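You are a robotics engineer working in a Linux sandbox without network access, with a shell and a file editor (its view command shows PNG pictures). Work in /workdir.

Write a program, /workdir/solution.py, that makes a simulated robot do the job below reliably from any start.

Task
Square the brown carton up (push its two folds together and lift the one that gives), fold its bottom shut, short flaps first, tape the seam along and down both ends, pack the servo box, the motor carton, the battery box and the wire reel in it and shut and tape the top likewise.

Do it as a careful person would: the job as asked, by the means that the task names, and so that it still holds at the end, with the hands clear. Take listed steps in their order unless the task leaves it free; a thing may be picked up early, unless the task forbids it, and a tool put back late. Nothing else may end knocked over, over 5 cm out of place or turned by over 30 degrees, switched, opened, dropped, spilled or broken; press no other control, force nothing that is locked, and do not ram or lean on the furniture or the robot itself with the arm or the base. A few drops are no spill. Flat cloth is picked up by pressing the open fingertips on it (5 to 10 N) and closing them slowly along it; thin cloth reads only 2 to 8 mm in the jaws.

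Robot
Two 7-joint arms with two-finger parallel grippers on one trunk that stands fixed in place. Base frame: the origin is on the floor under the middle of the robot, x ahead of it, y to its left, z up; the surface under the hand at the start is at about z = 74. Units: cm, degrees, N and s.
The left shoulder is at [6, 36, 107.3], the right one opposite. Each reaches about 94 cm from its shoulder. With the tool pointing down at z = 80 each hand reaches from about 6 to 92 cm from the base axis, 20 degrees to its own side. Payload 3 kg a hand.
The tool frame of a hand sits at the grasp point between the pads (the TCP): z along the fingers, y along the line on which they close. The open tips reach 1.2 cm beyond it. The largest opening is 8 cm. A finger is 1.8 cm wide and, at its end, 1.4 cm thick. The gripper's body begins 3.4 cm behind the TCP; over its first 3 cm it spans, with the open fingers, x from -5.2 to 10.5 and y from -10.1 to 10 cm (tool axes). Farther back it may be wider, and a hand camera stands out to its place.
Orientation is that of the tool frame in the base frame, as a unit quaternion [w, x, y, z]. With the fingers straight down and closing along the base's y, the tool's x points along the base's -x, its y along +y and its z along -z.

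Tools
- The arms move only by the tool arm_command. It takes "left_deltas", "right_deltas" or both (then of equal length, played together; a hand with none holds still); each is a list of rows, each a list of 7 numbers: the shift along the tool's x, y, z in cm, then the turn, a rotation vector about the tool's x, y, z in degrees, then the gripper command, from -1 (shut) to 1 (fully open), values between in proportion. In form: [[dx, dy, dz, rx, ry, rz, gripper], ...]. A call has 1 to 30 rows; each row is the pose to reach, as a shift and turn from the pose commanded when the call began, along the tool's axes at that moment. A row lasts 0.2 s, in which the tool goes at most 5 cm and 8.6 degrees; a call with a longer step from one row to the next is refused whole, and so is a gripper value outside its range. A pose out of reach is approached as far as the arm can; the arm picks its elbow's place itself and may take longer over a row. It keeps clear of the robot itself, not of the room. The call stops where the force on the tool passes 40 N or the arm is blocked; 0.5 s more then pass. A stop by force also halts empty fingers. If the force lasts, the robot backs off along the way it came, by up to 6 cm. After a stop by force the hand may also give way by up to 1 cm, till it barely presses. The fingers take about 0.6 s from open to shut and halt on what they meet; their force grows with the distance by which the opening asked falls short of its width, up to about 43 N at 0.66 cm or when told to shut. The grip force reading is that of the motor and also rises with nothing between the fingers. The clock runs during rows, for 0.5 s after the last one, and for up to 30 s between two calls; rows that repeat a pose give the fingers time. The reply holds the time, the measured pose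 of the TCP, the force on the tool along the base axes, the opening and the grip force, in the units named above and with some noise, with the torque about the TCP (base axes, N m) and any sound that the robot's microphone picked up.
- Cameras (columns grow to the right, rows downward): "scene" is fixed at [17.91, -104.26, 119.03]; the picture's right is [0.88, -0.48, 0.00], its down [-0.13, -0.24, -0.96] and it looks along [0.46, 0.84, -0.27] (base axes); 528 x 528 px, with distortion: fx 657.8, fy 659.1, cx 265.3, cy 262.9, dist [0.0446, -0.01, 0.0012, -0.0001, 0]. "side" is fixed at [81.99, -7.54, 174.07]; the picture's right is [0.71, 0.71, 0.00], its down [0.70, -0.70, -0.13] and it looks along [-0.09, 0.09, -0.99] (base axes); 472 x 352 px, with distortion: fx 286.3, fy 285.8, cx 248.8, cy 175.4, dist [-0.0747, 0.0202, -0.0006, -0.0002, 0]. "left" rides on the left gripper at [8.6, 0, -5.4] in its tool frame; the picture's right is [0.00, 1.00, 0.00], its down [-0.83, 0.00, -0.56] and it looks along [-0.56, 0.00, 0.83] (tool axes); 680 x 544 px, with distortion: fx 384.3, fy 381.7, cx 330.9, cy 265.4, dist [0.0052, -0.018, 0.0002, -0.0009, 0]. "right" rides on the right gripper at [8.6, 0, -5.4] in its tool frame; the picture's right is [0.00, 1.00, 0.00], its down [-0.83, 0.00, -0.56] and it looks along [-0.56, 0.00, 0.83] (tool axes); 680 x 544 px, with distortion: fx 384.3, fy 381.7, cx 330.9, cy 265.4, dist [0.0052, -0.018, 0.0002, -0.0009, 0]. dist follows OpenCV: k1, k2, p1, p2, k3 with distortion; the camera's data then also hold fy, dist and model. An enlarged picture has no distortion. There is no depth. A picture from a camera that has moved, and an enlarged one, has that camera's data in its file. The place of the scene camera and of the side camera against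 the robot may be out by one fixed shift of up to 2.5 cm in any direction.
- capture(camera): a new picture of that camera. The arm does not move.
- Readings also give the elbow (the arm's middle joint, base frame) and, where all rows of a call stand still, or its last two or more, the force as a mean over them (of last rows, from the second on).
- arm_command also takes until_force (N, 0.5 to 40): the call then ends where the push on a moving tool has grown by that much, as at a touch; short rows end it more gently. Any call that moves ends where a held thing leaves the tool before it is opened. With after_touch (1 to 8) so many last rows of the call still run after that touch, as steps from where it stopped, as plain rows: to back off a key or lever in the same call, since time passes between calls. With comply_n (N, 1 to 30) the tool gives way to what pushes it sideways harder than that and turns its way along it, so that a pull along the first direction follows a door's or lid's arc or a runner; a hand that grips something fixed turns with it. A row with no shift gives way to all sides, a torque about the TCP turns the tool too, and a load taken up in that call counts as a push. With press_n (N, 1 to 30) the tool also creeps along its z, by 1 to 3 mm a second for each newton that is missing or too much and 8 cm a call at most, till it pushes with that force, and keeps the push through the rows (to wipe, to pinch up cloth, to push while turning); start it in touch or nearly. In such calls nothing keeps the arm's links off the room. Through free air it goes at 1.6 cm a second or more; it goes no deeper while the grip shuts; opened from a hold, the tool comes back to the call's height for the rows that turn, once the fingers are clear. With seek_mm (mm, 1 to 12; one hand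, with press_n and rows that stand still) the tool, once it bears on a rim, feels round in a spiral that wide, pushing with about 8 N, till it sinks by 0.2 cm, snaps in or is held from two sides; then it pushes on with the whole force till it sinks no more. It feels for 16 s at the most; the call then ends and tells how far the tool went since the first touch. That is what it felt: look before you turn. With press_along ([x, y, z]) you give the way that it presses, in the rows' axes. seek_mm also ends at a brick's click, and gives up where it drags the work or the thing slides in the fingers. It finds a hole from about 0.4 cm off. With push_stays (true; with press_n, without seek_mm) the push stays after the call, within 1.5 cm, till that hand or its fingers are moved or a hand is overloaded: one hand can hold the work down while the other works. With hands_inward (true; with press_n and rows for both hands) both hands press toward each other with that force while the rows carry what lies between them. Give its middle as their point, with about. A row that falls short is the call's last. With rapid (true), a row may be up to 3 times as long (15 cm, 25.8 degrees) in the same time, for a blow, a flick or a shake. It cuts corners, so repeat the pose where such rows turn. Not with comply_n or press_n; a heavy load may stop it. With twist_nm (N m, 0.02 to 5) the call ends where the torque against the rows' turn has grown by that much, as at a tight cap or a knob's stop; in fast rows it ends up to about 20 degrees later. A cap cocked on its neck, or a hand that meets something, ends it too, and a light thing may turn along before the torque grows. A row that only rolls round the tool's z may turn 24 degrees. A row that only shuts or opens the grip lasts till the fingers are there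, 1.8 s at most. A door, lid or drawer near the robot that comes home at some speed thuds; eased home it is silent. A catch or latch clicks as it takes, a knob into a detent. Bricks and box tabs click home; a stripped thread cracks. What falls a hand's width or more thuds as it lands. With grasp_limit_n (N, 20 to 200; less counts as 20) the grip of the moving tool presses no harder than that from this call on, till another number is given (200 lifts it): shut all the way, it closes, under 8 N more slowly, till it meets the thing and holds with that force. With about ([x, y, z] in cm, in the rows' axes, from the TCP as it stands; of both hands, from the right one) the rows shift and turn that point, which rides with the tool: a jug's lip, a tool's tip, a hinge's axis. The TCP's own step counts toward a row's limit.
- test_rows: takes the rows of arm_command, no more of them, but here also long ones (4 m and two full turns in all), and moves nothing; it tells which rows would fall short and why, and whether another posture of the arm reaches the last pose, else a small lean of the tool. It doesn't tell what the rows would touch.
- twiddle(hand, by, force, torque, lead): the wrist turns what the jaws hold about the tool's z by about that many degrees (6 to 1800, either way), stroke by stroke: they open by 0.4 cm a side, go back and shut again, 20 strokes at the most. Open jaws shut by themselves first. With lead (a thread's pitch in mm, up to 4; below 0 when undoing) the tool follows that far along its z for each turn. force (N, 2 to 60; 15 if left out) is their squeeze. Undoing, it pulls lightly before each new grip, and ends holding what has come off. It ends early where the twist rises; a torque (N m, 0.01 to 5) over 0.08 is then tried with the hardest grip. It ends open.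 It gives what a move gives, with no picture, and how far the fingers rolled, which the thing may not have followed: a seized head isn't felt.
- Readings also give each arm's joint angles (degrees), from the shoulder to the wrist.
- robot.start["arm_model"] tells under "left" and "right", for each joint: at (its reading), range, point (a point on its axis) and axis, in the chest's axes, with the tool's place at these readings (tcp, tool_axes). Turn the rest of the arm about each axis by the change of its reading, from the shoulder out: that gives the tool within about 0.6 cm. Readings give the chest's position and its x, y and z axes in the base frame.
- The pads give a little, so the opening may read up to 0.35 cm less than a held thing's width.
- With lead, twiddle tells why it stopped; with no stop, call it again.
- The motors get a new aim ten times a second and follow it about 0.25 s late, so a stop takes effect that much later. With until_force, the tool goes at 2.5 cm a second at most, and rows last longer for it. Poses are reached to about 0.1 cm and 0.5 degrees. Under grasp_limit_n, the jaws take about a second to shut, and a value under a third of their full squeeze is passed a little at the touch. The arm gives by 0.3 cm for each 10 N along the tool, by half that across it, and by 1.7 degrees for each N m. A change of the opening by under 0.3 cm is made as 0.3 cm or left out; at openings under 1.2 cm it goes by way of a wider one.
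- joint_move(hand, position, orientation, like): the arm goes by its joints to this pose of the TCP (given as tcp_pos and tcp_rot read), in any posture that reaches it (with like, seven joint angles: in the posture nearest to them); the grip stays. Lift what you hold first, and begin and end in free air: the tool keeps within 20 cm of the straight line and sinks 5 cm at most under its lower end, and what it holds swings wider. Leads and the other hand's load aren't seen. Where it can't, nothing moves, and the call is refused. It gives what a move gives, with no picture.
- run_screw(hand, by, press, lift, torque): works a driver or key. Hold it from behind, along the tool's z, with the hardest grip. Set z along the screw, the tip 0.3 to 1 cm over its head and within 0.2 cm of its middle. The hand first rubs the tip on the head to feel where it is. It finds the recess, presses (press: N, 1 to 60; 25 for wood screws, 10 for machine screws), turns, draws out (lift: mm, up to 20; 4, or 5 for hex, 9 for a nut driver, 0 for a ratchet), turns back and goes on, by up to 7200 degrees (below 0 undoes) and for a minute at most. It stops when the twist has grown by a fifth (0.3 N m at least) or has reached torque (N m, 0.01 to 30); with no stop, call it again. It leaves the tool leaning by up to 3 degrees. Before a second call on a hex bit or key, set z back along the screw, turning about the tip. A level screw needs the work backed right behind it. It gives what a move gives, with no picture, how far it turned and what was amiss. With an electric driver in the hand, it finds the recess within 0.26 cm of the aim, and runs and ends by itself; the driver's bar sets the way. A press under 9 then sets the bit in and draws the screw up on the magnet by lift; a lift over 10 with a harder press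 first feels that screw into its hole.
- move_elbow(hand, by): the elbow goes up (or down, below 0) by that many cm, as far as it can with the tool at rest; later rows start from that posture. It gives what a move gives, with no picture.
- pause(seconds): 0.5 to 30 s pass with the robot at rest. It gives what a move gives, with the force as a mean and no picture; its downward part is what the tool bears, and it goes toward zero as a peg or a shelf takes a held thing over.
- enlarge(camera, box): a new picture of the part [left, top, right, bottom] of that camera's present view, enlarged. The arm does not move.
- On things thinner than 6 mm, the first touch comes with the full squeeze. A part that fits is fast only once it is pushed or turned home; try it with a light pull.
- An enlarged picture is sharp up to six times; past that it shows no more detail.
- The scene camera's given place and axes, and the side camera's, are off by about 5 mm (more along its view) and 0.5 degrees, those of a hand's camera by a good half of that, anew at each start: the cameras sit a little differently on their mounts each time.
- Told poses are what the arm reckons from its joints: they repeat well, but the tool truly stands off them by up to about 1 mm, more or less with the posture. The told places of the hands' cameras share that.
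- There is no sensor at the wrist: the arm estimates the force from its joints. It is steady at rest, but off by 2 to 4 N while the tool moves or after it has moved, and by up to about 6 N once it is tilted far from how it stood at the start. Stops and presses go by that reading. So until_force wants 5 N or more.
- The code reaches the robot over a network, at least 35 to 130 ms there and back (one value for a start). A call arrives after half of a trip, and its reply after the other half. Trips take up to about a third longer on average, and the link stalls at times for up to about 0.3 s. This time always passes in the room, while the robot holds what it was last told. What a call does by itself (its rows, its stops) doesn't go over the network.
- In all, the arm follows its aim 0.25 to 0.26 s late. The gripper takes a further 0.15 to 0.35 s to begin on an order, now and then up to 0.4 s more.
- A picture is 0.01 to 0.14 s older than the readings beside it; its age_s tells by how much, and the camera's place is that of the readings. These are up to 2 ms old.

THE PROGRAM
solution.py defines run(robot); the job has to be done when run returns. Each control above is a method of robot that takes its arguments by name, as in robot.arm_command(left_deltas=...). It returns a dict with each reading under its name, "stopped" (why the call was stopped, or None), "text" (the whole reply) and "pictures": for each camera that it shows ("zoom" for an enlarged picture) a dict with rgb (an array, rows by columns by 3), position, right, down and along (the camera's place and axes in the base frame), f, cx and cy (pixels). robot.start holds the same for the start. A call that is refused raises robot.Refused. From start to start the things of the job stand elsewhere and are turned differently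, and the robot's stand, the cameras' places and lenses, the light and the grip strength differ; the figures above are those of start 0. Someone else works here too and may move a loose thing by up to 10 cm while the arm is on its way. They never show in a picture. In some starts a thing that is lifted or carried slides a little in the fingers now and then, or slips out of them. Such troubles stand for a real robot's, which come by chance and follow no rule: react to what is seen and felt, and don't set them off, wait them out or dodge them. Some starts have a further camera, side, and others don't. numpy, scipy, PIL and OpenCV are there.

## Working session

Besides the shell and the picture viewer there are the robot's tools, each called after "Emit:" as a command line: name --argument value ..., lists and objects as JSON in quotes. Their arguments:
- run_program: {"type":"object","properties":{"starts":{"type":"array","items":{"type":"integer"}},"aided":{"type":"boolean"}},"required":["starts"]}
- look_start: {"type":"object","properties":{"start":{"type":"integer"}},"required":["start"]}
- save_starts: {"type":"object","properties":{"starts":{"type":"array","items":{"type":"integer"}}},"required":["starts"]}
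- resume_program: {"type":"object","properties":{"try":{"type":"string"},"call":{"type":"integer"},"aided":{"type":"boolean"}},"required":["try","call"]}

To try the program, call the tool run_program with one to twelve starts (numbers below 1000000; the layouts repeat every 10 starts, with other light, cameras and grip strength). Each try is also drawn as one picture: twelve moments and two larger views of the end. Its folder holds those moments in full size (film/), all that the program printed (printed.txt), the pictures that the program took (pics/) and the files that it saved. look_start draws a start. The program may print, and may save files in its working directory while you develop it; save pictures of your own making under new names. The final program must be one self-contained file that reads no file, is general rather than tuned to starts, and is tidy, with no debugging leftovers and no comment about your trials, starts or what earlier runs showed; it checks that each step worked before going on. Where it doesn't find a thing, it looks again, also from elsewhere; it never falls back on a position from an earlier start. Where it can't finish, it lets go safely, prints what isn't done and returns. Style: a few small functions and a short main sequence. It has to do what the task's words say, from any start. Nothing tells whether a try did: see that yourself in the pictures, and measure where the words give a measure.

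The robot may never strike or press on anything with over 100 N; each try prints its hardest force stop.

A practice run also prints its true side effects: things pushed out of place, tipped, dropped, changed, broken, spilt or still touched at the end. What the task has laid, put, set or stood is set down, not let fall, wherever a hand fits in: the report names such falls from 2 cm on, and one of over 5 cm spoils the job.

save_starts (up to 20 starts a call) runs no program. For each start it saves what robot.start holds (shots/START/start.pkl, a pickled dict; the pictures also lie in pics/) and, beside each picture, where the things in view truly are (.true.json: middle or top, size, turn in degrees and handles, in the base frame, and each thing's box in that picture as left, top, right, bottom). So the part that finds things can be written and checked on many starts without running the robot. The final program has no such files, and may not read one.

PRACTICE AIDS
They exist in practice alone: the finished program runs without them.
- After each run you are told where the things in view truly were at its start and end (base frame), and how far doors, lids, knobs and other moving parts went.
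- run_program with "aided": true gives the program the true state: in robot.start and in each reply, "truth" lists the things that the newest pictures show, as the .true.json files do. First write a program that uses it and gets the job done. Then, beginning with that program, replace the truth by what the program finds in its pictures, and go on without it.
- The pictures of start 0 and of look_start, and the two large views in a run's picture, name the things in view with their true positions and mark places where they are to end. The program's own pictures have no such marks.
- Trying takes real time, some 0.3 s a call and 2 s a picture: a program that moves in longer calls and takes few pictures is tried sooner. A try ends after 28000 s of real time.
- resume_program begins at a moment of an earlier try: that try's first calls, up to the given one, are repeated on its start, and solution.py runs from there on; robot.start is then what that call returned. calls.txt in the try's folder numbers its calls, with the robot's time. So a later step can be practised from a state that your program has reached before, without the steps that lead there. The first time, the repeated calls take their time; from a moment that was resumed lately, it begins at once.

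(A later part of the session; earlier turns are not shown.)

```bash
cd /workdir; cat dev/main.py | head -520
```

```text
"""Squares up a flat carton, shuts and tapes its bottom, packs four parts and shuts and tapes its top.

Units are cm, degrees and N. Poses are 4 x 4 matrices. The carton's own frame has its origin in the
middle of the walls, x across the seam, y along the seam and z through the tube.
"""
from collections import namedtuple
from contextlib import suppress
from functools import partial

import cv2
import numpy as np
from numpy.linalg import inv, norm
from scipy.optimize import minimize
from scipy.spatial.transform import Rotation

X, Y, Z = np.eye(3)
HANDS = ("left", "right")
SIDES = (1, -1)
TABLE = 74.0
TRIES = 12

LONG, SHORT, CARD, FLAP = 22.0, 15.0, 0.35, 7.4
SHORT_HINGE, LONG_HINGE = 4.65, 5.1
TOP = LONG_HINGE + CARD / 2
ON_FLAPS = 12.6
WORK_X, WORK_YAW = 64.5, 70
SHOULDER = {"left": np.array([6, 36, 107.3]), "right": np.array([6, -36, 107.3])}
POSTURE = {"left": [20, 0, 0, 100, 10, 73, -56], "right": [9, -5, 0, 106, 11, 75, -68],
           "pinch": [20, 5, 30, 145, -110, 70, 70]}

TIP, TIP_EDGE, CAMERA = (0, 0, 1.2), (0.9, 0, 1.2), (8.6, 0, -5.4)

# Points of the tape gun as it lies on its plate, in a frame on the table with x toward its nose.
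HANDLE_END, HANDLE, HUB = np.array([(-14, -1.85, 2.9), (-3.2, -1.85, 2.9), (3.7, 0.85, 5.35)])
ROLLER, NOSE = np.array([(14.15, -5.05, 2.9), (15.3, 0, 0)])
HANDLE_WIDTH, ROLL_RADIUS = 2.2, 5.35

# Hue range and range of colour strength, after white balance.
LABELLED = {"orange": (45, 80, 0.3, 9), "red": (-15, 25, 0.3, 9), "green": (130, 170, 0.2, 9), "blue": (-160, -100, 0.2, 9)}
COLOURS = {"card": (35, 90, 0.19, 0.6), "gun": (-15, 25, 0.22, 9), **LABELLED}

# The parts go in two stacks. edge: where a part's outer end lies across the carton; bed: the height it
# rests on; grip_tilt and tilt: how far the hand is tilted to take it and to set it down.
Part = namedtuple("Part", "name colour size edge bed grip_tilt tilt")
PARTS = [Part("servo box", "blue", (6.2, 4.4, 3.4), 7.3, 0.8, 10, 22),
         Part("motor carton", "green", (7.2, 4.0, 3.0), -7.4, 0.5, 18, 26),
         Part("battery box", "orange", (6.4, 3.6, 3.2), -6.8, 3.5, 10, 14),
         Part("wire reel", "red", (5.0, 5.0, 3.2), 6.5, 4.2, 10, 14)]


class Stuck(Exception):
    """A step did not work."""


def expect(fine, trouble):
    if not fine:
        raise Stuck(trouble)


# ---------------------------------------------------------------- geometry

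def rot(axis, angle):
    return Rotation.from_rotvec(np.multiply(axis, angle), degrees=True).as_matrix()


def rotvec(matrix):
    return Rotation.from_matrix(matrix[:3, :3]).as_rotvec(degrees=True)


def down(yaw):
    """Fingers straight down; at yaw 0 the camera is on the robot's side and looks ahead."""
    return rot(Z, yaw) @ np.diag([-1.0, 1.0, -1.0])


def pose(position=(0, 0, 0), turn=np.eye(3)):
    matrix = np.eye(4)
    matrix[:3, :3], matrix[:3, 3] = turn, position
    return matrix


def placed(position, turn, point):
    """The pose, turned so, whose own point lies at the position."""
    return pose(position - turn @ point, turn)


def raised(frame, height):
    return pose(height * Z) @ frame


def carried(frame, points):
    return np.asarray(points) @ frame[:3, :3].T + frame[:3, 3]


def blend(a, b, share):
    position = (1 - share) * a[:3, 3] + share * b[:3, 3]
    return pose(position, a[:3, :3] @ rot(rotvec(inv(a) @ b), share))


def apart(a, b):
    """Distance and angle between two poses."""
    return np.array([norm(a[:3, 3] - b[:3, 3]), norm(rotvec(inv(a) @ b))])


def at_work(place, height):
    """The carton's frame when it stands at the work place with its middle at that height."""
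    return pose(place + height * Z, rot(Z, WORK_YAW))


def yaw_of(frame):
    return np.degrees(np.arctan2(frame[1, 0], frame[0, 0]))


def in_reach(hand, goal, pivot=TIP):
    """The goal, leant about a point of the tool as far as it takes to bring the wrist within the arm's reach."""
    spot = carried(goal, pivot)
    axis = np.cross(spot - SHOULDER[hand], Z)
    for angle in np.arange(0, 40, 0.5):
        leant = placed(spot, rot(axis / norm(axis), angle) @ goal[:3, :3], pivot)
        x, y, z = carried(inv(leant), SHOULDER[hand])
        if np.hypot(np.hypot(x, y) - 8.8, z + 21) < 70:
            break
    return leant


# ---------------------------------------------------------------- arms

class Arms:
    """Keeps track of the commanded poses and turns way points into rows."""

    def __init__(self, robot):
        self.robot, self.now, self.sounds = robot, dict(robot.start), []
        self.aim = {hand: self.tcp(hand) for hand in HANDS}
        self.gap = dict.fromkeys(HANDS, 8.0)
        self.camera_offset = {hand: np.zeros(3) for hand in HANDS}

    def call(self, control, **arguments):
        try:
            reply = getattr(self.robot, control)(**arguments)
        except self.robot.Refused as refusal:
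            raise Stuck(f"{control} was refused: {refusal}")
        self.now.update(reply)
        self.sounds += str(reply.get("heard", "")).split(", ")
        return reply

    def tcp(self, hand):
        turn = Rotation.from_quat(np.roll(self.now[hand + "_tcp_rot"], -1))
        return pose(self.now[hand + "_tcp_pos"], turn.as_matrix())

    def force(self, hand):
        return np.array(self.now[hand + "_force"])

    def opening(self, hand):
        return self.now[hand + "_finger_gap"]

    def view(self, hand):
        return View(self.call("capture", camera=hand)["pictures"][hand], self.aim[hand][:3, :3] @ self.camera_offset[hand])

    def follow(self, hands, way, gap=None, step=4.0, turn=7.5, **options):
        """Takes the hands along a way: for each point of it, one pose a hand. Tells whether a touch ended it."""
        rows, start = [], [self.aim[hand] for hand in hands]
        for goal, opening in zip(way, np.broadcast_to(gap, len(way))):
            goal = list(map(in_reach, hands, goal))
            count = int(max(np.max(apart(a, b) / (step, turn)) for a, b in zip(start, goal))) + 1
            rows += [[blend(a, b, (i + 1) / count) for a, b in zip(start, goal)] + [opening] for i in range(count)]
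            start = goal
        return any(self.play(hands, rows[i:i + 30], options) for i in range(0, len(rows), 30))

    def play(self, hands, rows, options):
        deltas = {hand + "_deltas": [] for hand in hands}
        for *goals, opening in rows:
            for hand, goal in zip(hands, goals):
                self.gap[hand] = self.gap[hand] if opening is None else min(opening, 8)
                shift = inv(self.aim[hand]) @ goal
                deltas[hand + "_deltas"].append(np.r_[shift[:3, 3], rotvec(shift), self.gap[hand] / 4 - 1].tolist())
        reply = self.call("arm_command", **deltas, **options)
        cut_short = reply["stopped"] or "out of reach" in reply["text"]
        for hand, goal in zip(hands, rows[-1]):
            distance = apart(goal, self.tcp(hand))[0]
            astray = distance > 0.3 + 0.08 * norm(self.force(hand))
            self.aim[hand] = self.tcp(hand) if cut_short or astray else goal
        if reply["stopped"]:
            expect("until_force" in options, reply["stopped"])
            return True
        expect(all(apart(goal, self.aim[hand])[0] < 2 for hand, goal in zip(hands, rows[-1])), "a pose is out of reach")
        return False

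    def both(self, *way, **options):
        return self.follow(HANDS, way, **options)

    def move(self, hand, *way, **options):
        return self.follow([hand], [[goal] for goal in way], **options)

    def grip(self, hand, gap, **options):
        self.move(hand, self.aim[hand], gap=gap, **options)

    def settle(self, hand, goal, posture):
        """Goes to the goal by the joints, to end in a known posture."""
        quaternion = np.roll(Rotation.from_matrix(goal[:3, :3]).as_quat(), 1)
        self.call("joint_move", hand=hand, position=goal[:3, 3].tolist(), orientation=quaternion.tolist(), like=posture)
        self.aim[hand] = goal

    def swing(self, hand):
        """Swings the elbow to the right while the hand stays: the left one off the wall, the right one off the left arm."""
        joints, angle = self.now[hand + "_joint angles"], 42 if hand == "left" else -42
        self.settle(hand, self.aim[hand], [angle, joints[1], -angle, *joints[3:]])


# ---------------------------------------------------------------- seeing

class View:
    """A picture of a hand camera, white-balanced and split into hue and colour strength."""

    def __init__(self, picture, offset):
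        lens = np.array([[picture["f"], 0, picture["cx"]], [0, picture.get("fy", picture["f"]), picture["cy"]], [0, 0, 1]])
        rgb = cv2.undistort(picture["rgb"], lens, np.array(picture.get("dist", np.zeros(5))))
        red, green, blue = cv2.split(np.log(cv2.GaussianBlur(np.float32(rgb), (0, 0), 1) + 8))
        tint = red - green + 1j * (green - blue)
        grey = abs(tint) < 0.22
        tint -= np.median(tint.real[grey]) + 1j * np.median(tint.imag[grey])
        self.hue, self.strength, self.brightness = np.angle(tint, deg=True), abs(tint), green
        self.eye = picture["position"] + offset
        self.matrix = lens @ np.array([picture["right"], picture["down"], picture["along"]])

    def mask(self, colour):
        low, high, weak, strong = COLOURS[colour]
        return (low < self.hue) & (self.hue < high) & (weak < self.strength) & (self.strength < strong)

    def evidence(self, colour, solids):
        """1 where the colour shows, less on what may be a white label, 0 on what may hide the carton, -1 elsewhere."""
        coloured = self.strength > 0.3
        behind = self.brightness[(cv2.dilate(self.outline(solids), np.ones((51, 51))) > 0) & ~coloured]
        white = self.brightness > (np.percentile(behind, 40) + 0.38 if colour in LABELLED and behind.size else np.inf)
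        return np.float32(np.select([self.mask(colour), white, coloured & (colour == "card")], [1, 0.3, 0], -1))

    def pixels(self, points):
        rays = (points - self.eye) @ self.matrix.T
        return rays[..., :2] / np.maximum(rays[..., 2:], 1)

    def outline(self, solids):
        """The pixels that these convex solids cover."""
        image = np.zeros(self.hue.shape, np.uint8)
        for solid in solids:
            cv2.fillConvexPoly(image, cv2.convexHull(np.int32(16 * self.pixels(solid))), 1, shift=4)
        return image

    def blob(self, colour, spot, radius):
        """The points, at the height of the spot, of the largest patch of the colour around it."""
        mask = self.mask(colour) if colour == "card" else self.mask(colour) & ~self.mask("card")
        mask = cv2.morphologyEx(np.uint8(mask), cv2.MORPH_OPEN, np.ones((3, 3)))
        _, labels = cv2.connectedComponents(cv2.dilate(mask, np.ones((11, 11))))
        rays = np.column_stack([columns, rows, np.ones_like(rows)]) @ inv(self.matrix).T
        points = self.eye + rays * (spot[2] - self.eye[2]) / np.minimum(rays[:, 2:], -1e-3)
        near = norm(points - spot, axis=1) < radius
        labels = labels[rows, columns]
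        return points[near & (labels == np.bincount(labels[near], minlength=1).argmax())]


def fit(views, colour, shape, guesses, steps):
    """Finds the numbers for which shape(*numbers) covers the colour best. Returns them and the overlap, 0 to 1."""
    evidence = [view.evidence(colour, shape(*guesses[0])) for view in views]
    smooth = [cv2.GaussianBlur(image, (0, 0), 1.5) for image in evidence]

    def misfit(scaled):
        solids = shape(*scaled * steps)
        return -sum(cv2.sumElems(image * view.outline(solids))[0] for view, image in zip(views, smooth))

    best = min(np.divide(guesses, steps), key=misfit)
    for size in (2, -1, 0.5):
        for axis in np.eye(len(steps)):
            best = min((best + jump * axis for jump in (0, -1, 1, -3, 3, -6, 6)), key=misfit)
        simplex = best + size * np.eye(len(steps) + 1, len(steps), -1)
        best = minimize(misfit, best, method="Nelder-Mead",
                        options={"initial_simplex": simplex, "xatol": 0.03, "fatol": np.inf}).x
    shared = either = 1
    for view, image in zip(views, evidence):
        inside = view.outline(shape(*best * steps))
        around = cv2.dilate(inside, np.ones((31, 31))) > inside
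        shared += np.sum((image > 0) & (inside > 0))
        either += np.sum((image != 0) & (inside > 0)) + np.sum((image > 0) & around)
    return best * steps, shared / (either + 200)


def block(size, middle=(0, 0, 0)):
    return middle + np.array([(x, y, z) for x in SIDES for y in SIDES for z in SIDES]) * size / 2


def drum(size, middle=(0, 0, 0)):
    ring = np.exp(2j * np.pi * np.arange(24) / 24)
    return middle + np.array([(p.real, p.imag, z) for p in ring for z in SIDES]) * size / 2


def carton_shape(corner, lower=0, shorts=0, left=0, right=0):
    """The carton's twelve panels, given the angle of its corners and how far the lower and the upper flaps are folded in."""
    along, across = LONG / 2 * Y, SHORT / 2 * rot(Z, corner - 90) @ X
    walls = [(along, -across, SHORT_HINGE, shorts), (-along, across, SHORT_HINGE, shorts),
             (across, along, LONG_HINGE, left), (-across, -along, LONG_HINGE, right)]
    panels, low = [], np.radians(lower)
    for middle, edge, hinge, high in walls:
        out, high = np.cross(edge, Z) / norm(edge), np.radians(high)
        profile = middle + out * CARD / 2 + [-hinge * Z - FLAP * (np.cos(low) * Z + np.sin(low) * out), -hinge * Z,
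                                             hinge * Z, hinge * Z + FLAP * (np.cos(high) * Z - np.sin(high) * out)]
        for i, inset in enumerate((0.5, 0, 0.5)):
            half = edge * (1 - inset / norm(edge))
            panels.append(np.vstack([profile[i:i + 2] + half, profile[i:i + 2] - half]))
    return np.array(panels)


def viewpoint(hand, target, distance, tilt, yaw=75):
    """A pose in which the hand's camera, facing inward, has the target in the clear upper part of its picture."""
    focus = CAMERA + distance * rot(Y, -21) @ Z
    return in_reach(hand, placed(target, down(-yaw if hand == "left" else yaw) @ rot(Y, tilt), focus), focus)


# ---------------------------------------------------------------- finding

Carton = namedtuple("Carton", "frame corner shorts longs views")


def rest(arms, place):
    """Takes the hands to where their cameras see the place from both sides."""
    homes = [viewpoint(hand, place + 8 * Z, 51, -12) for hand in HANDS]
    if any(apart(home, arms.aim[hand]).max() > 0.01 for hand, home in zip(HANDS, homes)):
        arms.both(homes, gap=8)
        for hand, home in zip(HANDS, homes):
            arms.settle(hand, home, POSTURE[hand])


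def find_carton(arms, place, shape, guesses, steps):
    """Fits shape(x, y, ...) to the carton; where it does not fit, looks again from elsewhere."""
    for shift in (0, 10, -10):
        spot = place + shift * Y
        rest(arms, spot)
        views = [arms.view(hand) for hand in HANDS]
        points = np.vstack([view.blob("card", spot + 6 * Z, 32) for view in views])
        if len(points) > 5000:
            x, y, _ = points.mean(axis=0)
            numbers, overlap = fit(views, "card", shape, [(x, y, *guess) for guess in guesses], (1, 1, *steps))
            if overlap > 0.88:
                return numbers, views
    raise Stuck("the carton is not seen lying or standing as it should")


def on_long_wall(corner):
    """The carton's frame when it lies flat or open, in a frame on the table under its middle, x along the tube."""
    return pose((CARD + SHORT / 2 * abs(np.sin(np.radians(corner)))) * Z, rot(Y, -90))


def lying_shape(corner):
    return carried(on_long_wall(corner), carton_shape(corner))


def find_lying(arms, place):
    def shape(x, y, yaw, corner):
        return carried(pose((x, y, TABLE), rot(Z, yaw)), lying_shape(corner))

    guesses = [(yaw, corner) for yaw in range(-30, 31, 15) for corner in (3, 45, 90)]
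    (x, y, yaw, corner), views = find_carton(arms, place, shape, guesses, (3, 4))
    return Carton(pose((x, y, TABLE), rot(Z, yaw)), corner, 0, 0, views)


def find_standing(arms, place, height):
    """The carton upright with its middle at that height: on its open flaps, or on its shut bottom."""
    def shape(x, y, yaw, corner, *upper):
        frame = pose((x, y, TABLE + height), rot(Z, yaw))
        return carried(frame, carton_shape(corner, 0 if height == ON_FLAPS else 90, *np.minimum(upper, 90)))

    flaps = [(0, 0), (80, 0), (80, 50), (-15, -65), (80, -65)]
    guesses = [(WORK_YAW + yaw, 90, shorts, longs, longs) for yaw in range(-80, 81, 20) for shorts, longs in flaps]
    (x, y, yaw, corner, shorts, *longs), views = find_carton(arms, place, shape, guesses, (3, 3, 8, 8, 8))
    return Carton(pose((x, y, TABLE + height), rot(Z, yaw)), corner, shorts, longs, views)


def fit_form(view, colour, solids, seen):
    """Fits solids that lie on the table, one of them in line with the point seen. Returns their frame and the overlap."""
    def frame(x, y, turn):
        return pose((x, y, TABLE), rot(Z, turn))

    ray, middles = (seen - view.eye) / (seen - view.eye)[2], [solid.mean(axis=0) for solid in solids]
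    guesses = [(*(seen + ray * (TABLE + middle[2] - seen[2]) - rot(Z, turn) @ middle)[:2], turn)
               for middle in middles for turn in range(-180, 180, 10)]
    numbers, overlap = fit([view], colour, lambda *at: [carried(frame(*at), solid) for solid in solids], guesses, (0.5, 0.5, 5))
    return frame(*numbers), overlap


def find_thing(arms, hand, name, colour, forms, spots, distance):
    """Searches round the spots in turn and takes a last look from right above the thing.

    The forms pair each way of lying, the usual one first, with the solids that then show. Returns the frame and the way.
    """
    for spot in spots:
        for height in (45, distance, distance, distance):
            target = np.array([*spot, TABLE + 2.5])
            arms.move(hand, viewpoint(hand, target, height, 17), gap=8)
            view = arms.view(hand)
            points = view.blob(colour, target, height / 2)
            if len(points) < 100:
                break
            fits = [(*fit_form(view, colour, solids, points.mean(axis=0)), way, solids) for way, solids in forms]
            frame, overlap, way, solids = max(fits, key=lambda found: found[1] + 0.08 * (found is fits[0]))
            spot = np.mean([carried(frame, solid).mean(axis=0) for solid in solids], axis=0)[:2]
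            if height == distance and overlap > 0.6 and norm(spot - target[:2]) < 2.5:
                return frame, way
    raise Stuck(f"the {name} is not found")


def shift_of(arms, hands, colour, solids, frame):
    """How far a thing now shows from where it was found."""
    def shape(x, y):
        return [carried(frame, solid) + (x, y, 0) for solid in solids]

    shift, overlap = fit([arms.view(hand) for hand in hands], colour, shape, [(0, 0)], (0.4, 0.4))
    expect(overlap > 0.4, "a thing is no longer where it was found")
    return shift


def calibrate(arms, hand, colour, solids, frame, distance):
    """Looks at a thing from two sides, which shows how far the camera sits off its told place."""
    shifts, turns = [], []
    for yaw in (60, 180):
        arms.move(hand, viewpoint(hand, frame[:3, 3] + 2.5 * Z, distance, 17, yaw))
        shifts.append(shift_of(arms, [hand], colour, solids, frame))
        turns.append(arms.aim[hand][:2, :2])
    offset = np.linalg.solve(turns[0] - turns[1], shifts[1] - shifts[0])
    expect(norm(offset) < 1.3, "two looks at a thing disagree")
    arms.camera_offset[hand][:2] += offset


def gun_solids():
    """The red pieces of the tape gun: its handle and its hub."""
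    return [block((13, 2.1, 3.1), (-8.8, -1.85, 2.9)), drum((7.3, 7.3, 0), HUB)]


def find_gun(arms):
    """Returns the gun's frame and its face: 1 on its plate, -1 with the plate on top, 0 standing on its roll."""
    handle, hub = gun_solids()
    stances = [placed((HUB[0], 0, ROLL_RADIUS), rot(Y, pitch) @ rot(X, -90), (*HUB[:2], HANDLE[2])) for pitch in (-21, 20, 48)]
    forms = [(1, [handle, hub]), (-1, [block((11, 2.1, 3.1), (-9.8, 1.85, 2.3)), hub[hub[:, 1] > 2.3] * (1, -1, 1)]),
             *[(0, [carried(stance, handle), carried(stance, hub)][:count]) for stance in stances for count in (1, 2)]]
    frame, face = find_thing(arms, "right", "tape gun", "gun", forms, [(72, -38), (66, -55), (68, -22), (86, -22)], 32)
    if face == 0:  # A handle alone looks the same from both ends; the roll of tape tells them apart.
        view, reverse = arms.view("right"), frame @ pose(-16.7 * X, rot(Z, 180))
        frame = max(frame, reverse, key=lambda either: len(view.blob("orange", carried(either, HUB), 7)))
    return frame, face


def part_solids(size):
    return [(drum if size[0] == size[1] else block)(size, (0, 0, 0.4 + size[2] / 2))]


def find_part(arms, part):
    """Returns the part's frame and its length, width and height as it lies."""
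    a, b, c = part.size
    forms = [(size, part_solids(size)) for size in ((a, b, c), (a, c, b), (b, c, a))]
    return find_thing(arms, "left", part.name, part.colour, forms, [(74, 32), (64, 28), (74, 12), (62, 14)], 22)


def survey(arms):
    """Calibrates the hand cameras. Returns a work place with room between the tape gun and the parts, and the gun's frame."""
    gun, _ = find_gun(arms)
    calibrate(arms, "right", "gun", gun_solids(), gun, 32)
    frame, size, part = min(((*find_part(arms, part), part) for part in PARTS), key=lambda found: found[0][1, 3])
    arms.swing("left")
    calibrate(arms, "left", part.colour, part_solids(size), frame, 22)
    return np.array([WORK_X, min(max(-6, gun[1, 3] + 30), frame[1, 3] - 29.5), TABLE]), gun


# ---------------------------------------------------------------- squaring the carton up

def bring(arms, place):
    """Slides the flat carton to the place under the fingertips of both hands."""
    def hands(frame, lift):
        return [frame @ placed((-1, y, z + lift), down(0), TIP) for y, z in ((15.2, 0.55), (-8, 0.8))]

    carton, goal = find_lying(arms, place), pose(place - 3 * X)
    if carton.corner > 15 or all(apart(carton.frame, goal) < (1.5, 5)):
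        return True
    arms.both(hands(carton.frame, 12), hands(carton.frame, 2), gap=3)
    arms.both(*[hands(blend(carton.frame, goal, share), 0) for share in np.linspace(0, 1, 6)], step=0.6)
    arms.both(hands(goal, 12))


def drawn_in(corner):
    """Where the middle of the lower long wall is kept while the carton opens."""
    return np.interp(corner, (20, 75), (SHORT / 2, 0))


def on_folds(frame, corner, squeeze, rock=None, lift=None):
    """Both hands with a fingertip's edge in the two folds, when the carton is open by that corner angle.

    The carton is rocked up about the lower crease between the folds and drawn to the right as it opens.
    """
    rock = np.interp(corner, (30, 90, 145), (0, 30, 42)) if rock is None else rock
    lift = np.interp(corner, (8, 30), (0.1, 0.8)) if lift is None else lift
    crease = np.array([0, drawn_in(corner) - LONG / 2, CARD + lift])
    left, right = crease + LONG * rot(X, rock) @ Y, crease - SHORT * rot(X, rock - corner) @ Y
    inward = squeeze * (right - left) / norm(right - left)
    left_tilt = np.interp(corner - rock, (8, 45, 60, 103), (10, 25, 38, 75))
    right_tilt = np.interp(corner, (2, 10, 60), (12, 20, 35))
    return [frame @ placed(left + inward, rot(X, -left_tilt) @ down(90), TIP_EDGE),
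            frame @ placed(right - inward, rot(X, right_tilt) @ down(-90), TIP_EDGE)]


def square_up(arms, place):
    """Pushes the two folds together, lifts the right one and bends the creases past square until they stay."""
    def squeeze(corner):
        return np.interp(corner, (10, 30, 90), (0.9, 0.55, 0.35))

    def opened(corners):
        return [on_folds(frame, corner, squeeze(corner)) for corner in corners]

    carton = find_lying(arms, place)
    if abs(carton.corner - 90) < 20:
        return True
    start = carton.corner if carton.corner > 8 else 1.25
    frame = carton.frame @ pose((SHORT / 2 * np.cos(np.radians(start)) - drawn_in(start)) * Y)
    beside = on_folds(frame, start, -0.8, 0, 0.1)
    arms.both([raised(hand, 12) for hand in beside], gap=4)
    arms.swing("left")
    arms.both([raised(hand, 3) for hand in beside])
```

```bash
cd /workdir; sed -n 520,800p dev/main.py
```

```text
    arms.both([raised(hand, 3) for hand in beside])
    expect(norm(shift_of(arms, HANDS, "card", lying_shape(start), carton.frame)) < 1.2, "the carton has been moved")
    arms.both(beside, step=0.6)
    arms.both(on_folds(frame, start, squeeze(start), 0, 0.1), step=0.3)
    corners = np.linspace(start, 132, 23)
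    arms.both(*opened(corners[1:3]), step=1)
    expect((arms.force("left") - arms.force("right")) @ frame[:3, 1] > 8, "the fingers have slipped off the folds")
    arms.both(*opened(corners[3:]), step=1)
    arms.call("pause", seconds=15)
    way_back = zip(np.interp(range(11), (0, 5, 10), (105, 105, 88)), np.interp(range(11), (0, 5, 10), (33, 15, 6)))
    arms.both(*opened(np.linspace(132, 105, 6)[1:]), *[on_folds(frame, a, 0.3, rock, 0.2) for a, rock in way_back], step=0.8)
    left, right = arms.aim["left"], arms.aim["right"]
    clear = [pose(frame[:3, :3] @ (0, 2.5, 0)) @ left, pose(frame[:3, :3] @ (0, -2, 1.5)) @ right]
    arms.both(clear, step=0.6)
    arms.both([pose(clear[0][:3, 3] + (0, 3, 26), down(60)), pose(clear[1][:3, 3] + (0, -3, 14), down(-60))])


def carry_by_flap(arms, start, way, corner):
    """Pinches the long flap at the open end, takes the tube from its frame along the way and sets it down."""
    expect(abs(corner - 90) < 25, "the tube is not square")
    pinch = pose(SHORT / 2 * rot(Z, corner - 90) @ X + (CARD / 2, 0, 10.4), down(90))
    before = start @ pinch @ pose(-6 * Z)
    arms.move("left", pose((56, 30, TABLE + 40), down(-45)))
    arms.settle("right", raised(before, 15), POSTURE["right" if start[2, 2] > 0.5 else "pinch"])
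    arms.move("right", before, gap=4)
    arms.move("right", start @ pinch, step=2)
    arms.grip("right", 0, grasp_limit_n=200)
    expect(0.05 < arms.opening("right") < 0.8, "the flap is not in the fingers")
    arms.move("right", *[frame @ pinch for frame in (raised(start, 2), *way)], step=2, turn=6)
    arms.move("right", raised(arms.aim["right"], -2.3), until_force=5)
    arms.grip("right", 4)
    arms.move("right", raised(arms.aim["right"], 9))


def stand_up(arms, place):
    """Stands the tube on its top flaps at the place; one that has slipped on the way may stand already."""
    shares, upright = np.linspace(0, 1, 9), pose(place + ON_FLAPS * Z)
    goal = upright @ pose(turn=rot(Z, WORK_YAW - 180))
    try:
        tube = find_lying(arms, place)
        start = tube.frame @ on_long_wall(tube.corner)
        way = [raised(blend(start, upright, s), 7 * np.sin(np.pi * (0.85 * s + 0.1)) + 2 * s) for s in shares]
    except Stuck:
        tube = find_standing(arms, place, ON_FLAPS)
        start = upright = pose(tube.frame[:3, 3], rot(Z, (yaw_of(tube.frame) + 170) % 180 - 170))
        way = []
    carry_by_flap(arms, start, way + [raised(blend(upright, goal, s), 2) for s in shares], tube.corner)
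    frame = find_standing(arms, place, ON_FLAPS).frame
    expect(norm(frame[:2, 3] - place[:2]) < 3 and abs(yaw_of(frame) - WORK_YAW) < 10, "the tube is not at its place")
    return True


# ---------------------------------------------------------------- folding

def on_flap(out, angle, radius, off):
    """A point at that radius on the upper flap that faces out, folded in by the angle, and so far off its outside."""
    half, hinge = (LONG / 2, SHORT_HINGE) if out[1] else (SHORT / 2, LONG_HINGE)
    sine, cosine = np.sin(np.radians(angle)), np.cos(np.radians(angle))
    return out * (half + CARD / 2 - radius * sine + off * cosine) + Z * (hinge + radius * cosine + off * sine)


def at_shorts(frame, angle, radius, off, gap):
    """Both hands with their inner finger at a short flap each."""
    tilt = np.interp(angle, (30, 70), (0, 8))
    return [frame @ placed(on_flap(side * Y, angle, radius, off), rot(X, -side * tilt) @ down(90 + 90 * side),
                           (0, gap / 2 + 0.7, 0.5)) for side in SIDES]


def over_shorts(arms, left, right, gap):
    """Brings the hands over the short flaps, where the left wrist stands beside the right forearm."""
    arms.move("right", right, gap=gap)
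    arms.swing("right")
    arms.move("left", left, gap=gap)


def fold_shorts(arms, carton):
    """Bends the short flaps far in, so that they spring back to level."""
    def gap(angle):
        return np.interp(angle, (-15, 60), (2, 8))

    def hands(angle, lift=0):
        radius = np.interp(angle, (-50, -15, 40, 110, 148), (7.5, 5.5, 5.5, 4.2, 3.6))
        return at_shorts(raised(carton.frame, lift), angle, radius, 0.95, gap(angle))

    angles = np.linspace(min(carton.shorts, 0) - 15, 148, 19)
    over_shorts(arms, *hands(angles[0], 8), 2)
    arms.both(hands(angles[0]))
    arms.both(*map(hands, angles), gap=gap(angles), step=1.2)
    arms.call("pause", seconds=8)
    arms.both(*map(hands, np.linspace(148, 70, 5)), hands(70, 10), step=2)


def spread_shorts(arms, place):
    """Bends the short top flaps outward, out of the way of the wrist."""
    def hands(angle, lift=0):
        return at_shorts(raised(carton.frame, lift), angle, 6, -0.95, 8)

    carton = find_standing(arms, place, TOP)
    if carton.shorts < -12:
        return True
    over_shorts(arms, *hands(10, 8), 8)
    arms.both(hands(10), step=2)
    arms.both(*map(hands, np.linspace(10, -64, 9)), step=1.2)
    arms.call("pause", seconds=4)
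    arms.both(*map(hands, (-45, -25, -5)), hands(-5, 8), step=2)


def at_long(frame, side, point, tilt):
    """A hand, camera outward and tilted so, with its fingertips at the point, mirrored to its own side."""
    return frame @ placed(point * (side, 1, 1), rot(Y, side * tilt) @ down(90 + 90 * side), (0, 0, 0.3))


def fold_longs(arms, carton):
    """Folds both long flaps down and holds them there, so that they spring back only to a low roof.

    Spread flaps would shove the light carton about, so the left one goes first and then holds it down.
    """
    def hands(angles, shift=0):
        return [at_long(carton.frame, side, on_flap(X, a, np.interp(a, (-70, -40, 30, 80), (7.5, 6, 6, 4.6)), 1.2) + shift,
                        np.interp(a, (-60, -12, 0, 70), (28, 8, 8, 28))) for side, a in zip(SIDES, angles)]

    start = np.full(2, min(*carton.longs, 0) - 14)
    stages = [(-15, -22), (30, -22), (60, -35), (85, -50), (97, -50), (97, 70)] if start[0] < -45 else []
    stages = [start, *stages, (93, 93)]
    arms.both(hands(start, 3 * X + 9 * Z), hands(start), gap=5)
    for a, b in zip(stages, stages[1:]):
        arms.both(*map(hands, np.linspace(a, b, int(np.abs(np.subtract(a, b)).max() / 8) + 2)[1:]), step=1.2)
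    arms.call("pause", seconds=8)
    arms.both(*[hands((a, a)) for a in (70, 50, 30)], hands((20, 20), 8 * (X + Z)), step=2)


def fold_shut(arms, place, height):
    """Folds the upper flaps, the short ones first; the long ones would jam on a short one that stays too high."""
    before = find_standing(arms, place, height)
    if np.mean(before.longs) > 32:
        return True
    fold_shorts(arms, before)
    carton = find_standing(arms, place, height)
    slid = (inv(before.frame) @ carton.frame)[1, 3]
    expect(carton.shorts > 20 and abs(slid) < 0.55, "the short flaps are not folded evenly")
    fold_longs(arms, carton)


def spread_longs(arms, place):
    """Bends the long top flaps outward, so that a hand can go down into the carton."""
    def hands(angle, radius, lift=0):
        point = on_flap(X, angle, radius, -1.2) + lift * Z
        return [at_long(carton.frame, side, point, np.interp(angle, (-90, 0), (-5, 12))) for side in SIDES]

    carton = find_standing(arms, place, TOP)
    if max(carton.longs) < -55:
        return True
    arms.both(hands(8, 6.3, 9), gap=5)
    arms.both(hands(8, 6.3), step=2)
    arms.both(*[hands(a, np.interp(a, (-80, -20), (5.5, 6.3))) for a in np.linspace(8, -116, 15)], step=1.2)
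    arms.call("pause", seconds=5)
    arms.both(*[hands(a, 5.5) for a in (-90, -65, -40)], hands(-40, 5.5, 10), step=2)


# ---------------------------------------------------------------- moving the carton

def turn_over(arms, place):
    """Takes the carton by its long walls between the fingertips of both hands and rolls it onto its bottom."""
    def hands(frame, tilt, across, lift=0):
        edge = 0.9 * np.sign(tilt)
        return [raised(frame @ placed((side * across, 0, -edge - 1), np.column_stack([-Z, -side * Y, -side * X])
                                      @ rot(Y, -tilt), (edge, 0, 1.2)), lift) for side in SIDES]

    def rolled(share):
        aloft = blend(raised(start, 6.5), at_work(place, ON_FLAPS + 6.5), share)
        return hands(aloft @ pose(turn=rot(X, 180 * share)), 26 * share - 13, 7.2)

    start, end = find_standing(arms, place, ON_FLAPS).frame, at_work(place, TOP) @ pose(turn=rot(X, 180))
    arms.both(hands(start, -60, 20, 14), gap=8)
    arms.swing("left")
    arms.both(hands(start, -28, 11), hands(start, -13, 9.3))
    arms.both(hands(start, -13, 7.2), step=0.5)
    arms.both(rolled(0), step=1.5)
    arms.both(*[rolled(share) for share in np.linspace(0, 1, 25)])
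    arms.both(hands(end, 13, 7.2, 1.7), step=1.5)
    arms.both(hands(end, 13, 7.2), step=0.5)
    arms.both(hands(end, 13, 10, 0.2), step=1)
    arms.both(hands(end, 60, 18, 19), [pose(place + (-4, 22 * side, 36), down(0)) for side in SIDES])
    find_standing(arms, place, TOP)
    return True


def straighten(arms, frame, goal):
    """Slides a carton that has been knocked aside back to its place, with the open fingers round two opposite corners."""
    def hands(share, off, height=2.8):
        corners = [blend(frame, goal, share) @ pose(np.multiply((SHORT, LONG, 0), side / 2), rot(Z, 45)) for side in SIDES]
        return [at_long(corner, side, np.array([off, 0, height]), 28) for corner, side in zip(corners, SIDES)]

    arms.both(hands(0, 4, 18), hands(0, 2), gap=5)
    arms.both(*[hands(share, -0.8) for share in np.linspace(0, 1, 7)], step=0.5)
    arms.both(hands(1, 2), hands(1, 4, 18), step=2)


# ---------------------------------------------------------------- taping

def with_roller(frame, along, height, lean):
    """The right hand's pose that has the gun's roller over the seam's line, so high above the carton's top."""
    turn = rot(X, -lean) @ np.column_stack([-Z, -Y, -X])
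    return frame @ placed((0, along, TOP + height), turn, ROLLER) @ pose(HANDLE, down(0))


def run_gun(arms, frame, *way, **options):
    """Moves the roller through (along, height, lean) points. Returns what is heard meanwhile."""
    arms.sounds.clear()
    arms.move("right", *[with_roller(frame, *point) for point in way], **options)
    expect(abs(arms.opening("right") - HANDLE_WIDTH) < 0.3, "the gun does not sit in the fingers")
    return list(arms.sounds)


def creep(arms, frame, start, towards):
    """Takes the roller in small steps from the start until the tape takes. Returns its place for a firm press."""
    for point in start + np.outer(np.arange(0, 2.7, 0.25), towards):
        if "rip" in run_gun(arms, frame, point, step=0.5):
            return point + 0.2 * np.array(towards)
    raise Stuck("the tape does not take on the card")


def lay_tape(arms, frame):
    """Runs the gun up the far end, along the seam and down the near end, while the left hand holds the flaps."""
    def on_seam(height):
        return frame @ placed((0, 5, TOP + height), rot(X, -20) @ down(-90), TIP_EDGE)

    def on_side(across, height):
        return frame @ placed((across, 0, TOP + height), rot(Y, 40) @ down(180), TIP_EDGE)

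    roll = partial(run_gun, arms, frame)
    arms.move("left", on_seam(10), gap=8)
    arms.swing("left")
    arms.move("left", on_seam(6))
    arms.move("left", on_seam(2.5), on_seam(-0.5), gap=(8, 6), step=1)
    roll((-14.5, -4.55, -22), step=2)
    far, _, _ = creep(arms, frame, (-13.55, -4.55, -22), (1, 0, 0))
    creep(arms, frame, (far, -1.5, -22), (1, 0, 0))
    roll((far - 0.3, 0, -22), (far - 0.3, 2, -22), (-10.3, 2, -22), step=0.5)
    _, top, _ = creep(arms, frame, (-10.3, 1.75, -22), (0, -1, 0))
    roll((-9.5, top, -22), (-7, top, -22), step=0.5)
    arms.move("left", on_seam(5), blend(on_seam(6), on_side(12, 6), 0.6), on_side(10, 5), on_side(5.5, 2))
    arms.move("left", on_side(5.5, -0.6), step=1)
    roll((-2, top, -12), (11, top, -8), (14.2, top, 0), step=1)
    roll((14.2, 0.3, 60), (14.2, -1.6, 62), step=1, turn=5)
    near, _, _ = creep(arms, frame, (13.55, -1.6, 62), (-1, 0, 0))
    creep(arms, frame, (near, -4.15, 62), (-1, 0, 0))
    expect("snap" in roll((near + 0.2, -4.15, 38), step=0.5, turn=3), "the tape is not cut")
    roll((16, -4, 40), step=1)
    arms.move("left", on_side(5.5, 5), on_side(12, 10))
    roll((16, 0, 15))


def tape_contrast(arms, frame):
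    """Looks from both ends at points along the strip: by how much their colour is stronger than the card beside them."""
    arms.both([frame @ pose((0, 16 * side, TOP + 13), down(-90 * side)) for side in SIDES], gap=8)
    line = [(LONG / 2 + CARD, TOP - depth) for depth in (4.5, 1.5)] + [(along, TOP) for along in (9, 6, 3, 0)]
    contrast = []
    for view, side in zip(map(arms.view, HANDS), SIDES):
        points = carried(frame, [[(across, side * along, z) for across in (-5.5, -1, 1, 5.5)] for along, z in line])
        strength = cv2.remap(cv2.blur(view.strength, (5, 5)), np.float32(view.pixels(points)), None, cv2.INTER_LINEAR)
        contrast.append(strength[:, 1:3].max(axis=1) - strength[:, ::3].mean(axis=1))
    return np.array(contrast)


def grip_handle(arms, hold, squeeze):
    expect(not arms.move("right", hold, until_force=15), "the way to the gun's handle is blocked")
    arms.grip("right", 0, grasp_limit_n=squeeze)
    expect(abs(arms.opening("right") - HANDLE_WIDTH) < 0.3, "the gun's handle is not in the fingers")


def release_handle(arms, hold):
    arms.move("right", raised(hold, -0.2), until_force=8)
    arms.grip("right", 6)
    arms.move("right", raised(hold, 15))


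def drag_gun(arms, frame, top, slide):
    """Presses on top of the gun's roll, with the camera away from the carton, and slides it."""
    local = carried(inv(frame), top)
    inward = frame[:3, :3] @ (np.clip(local, (-7, -11, 0), (7, 11, 0)) - local)
```

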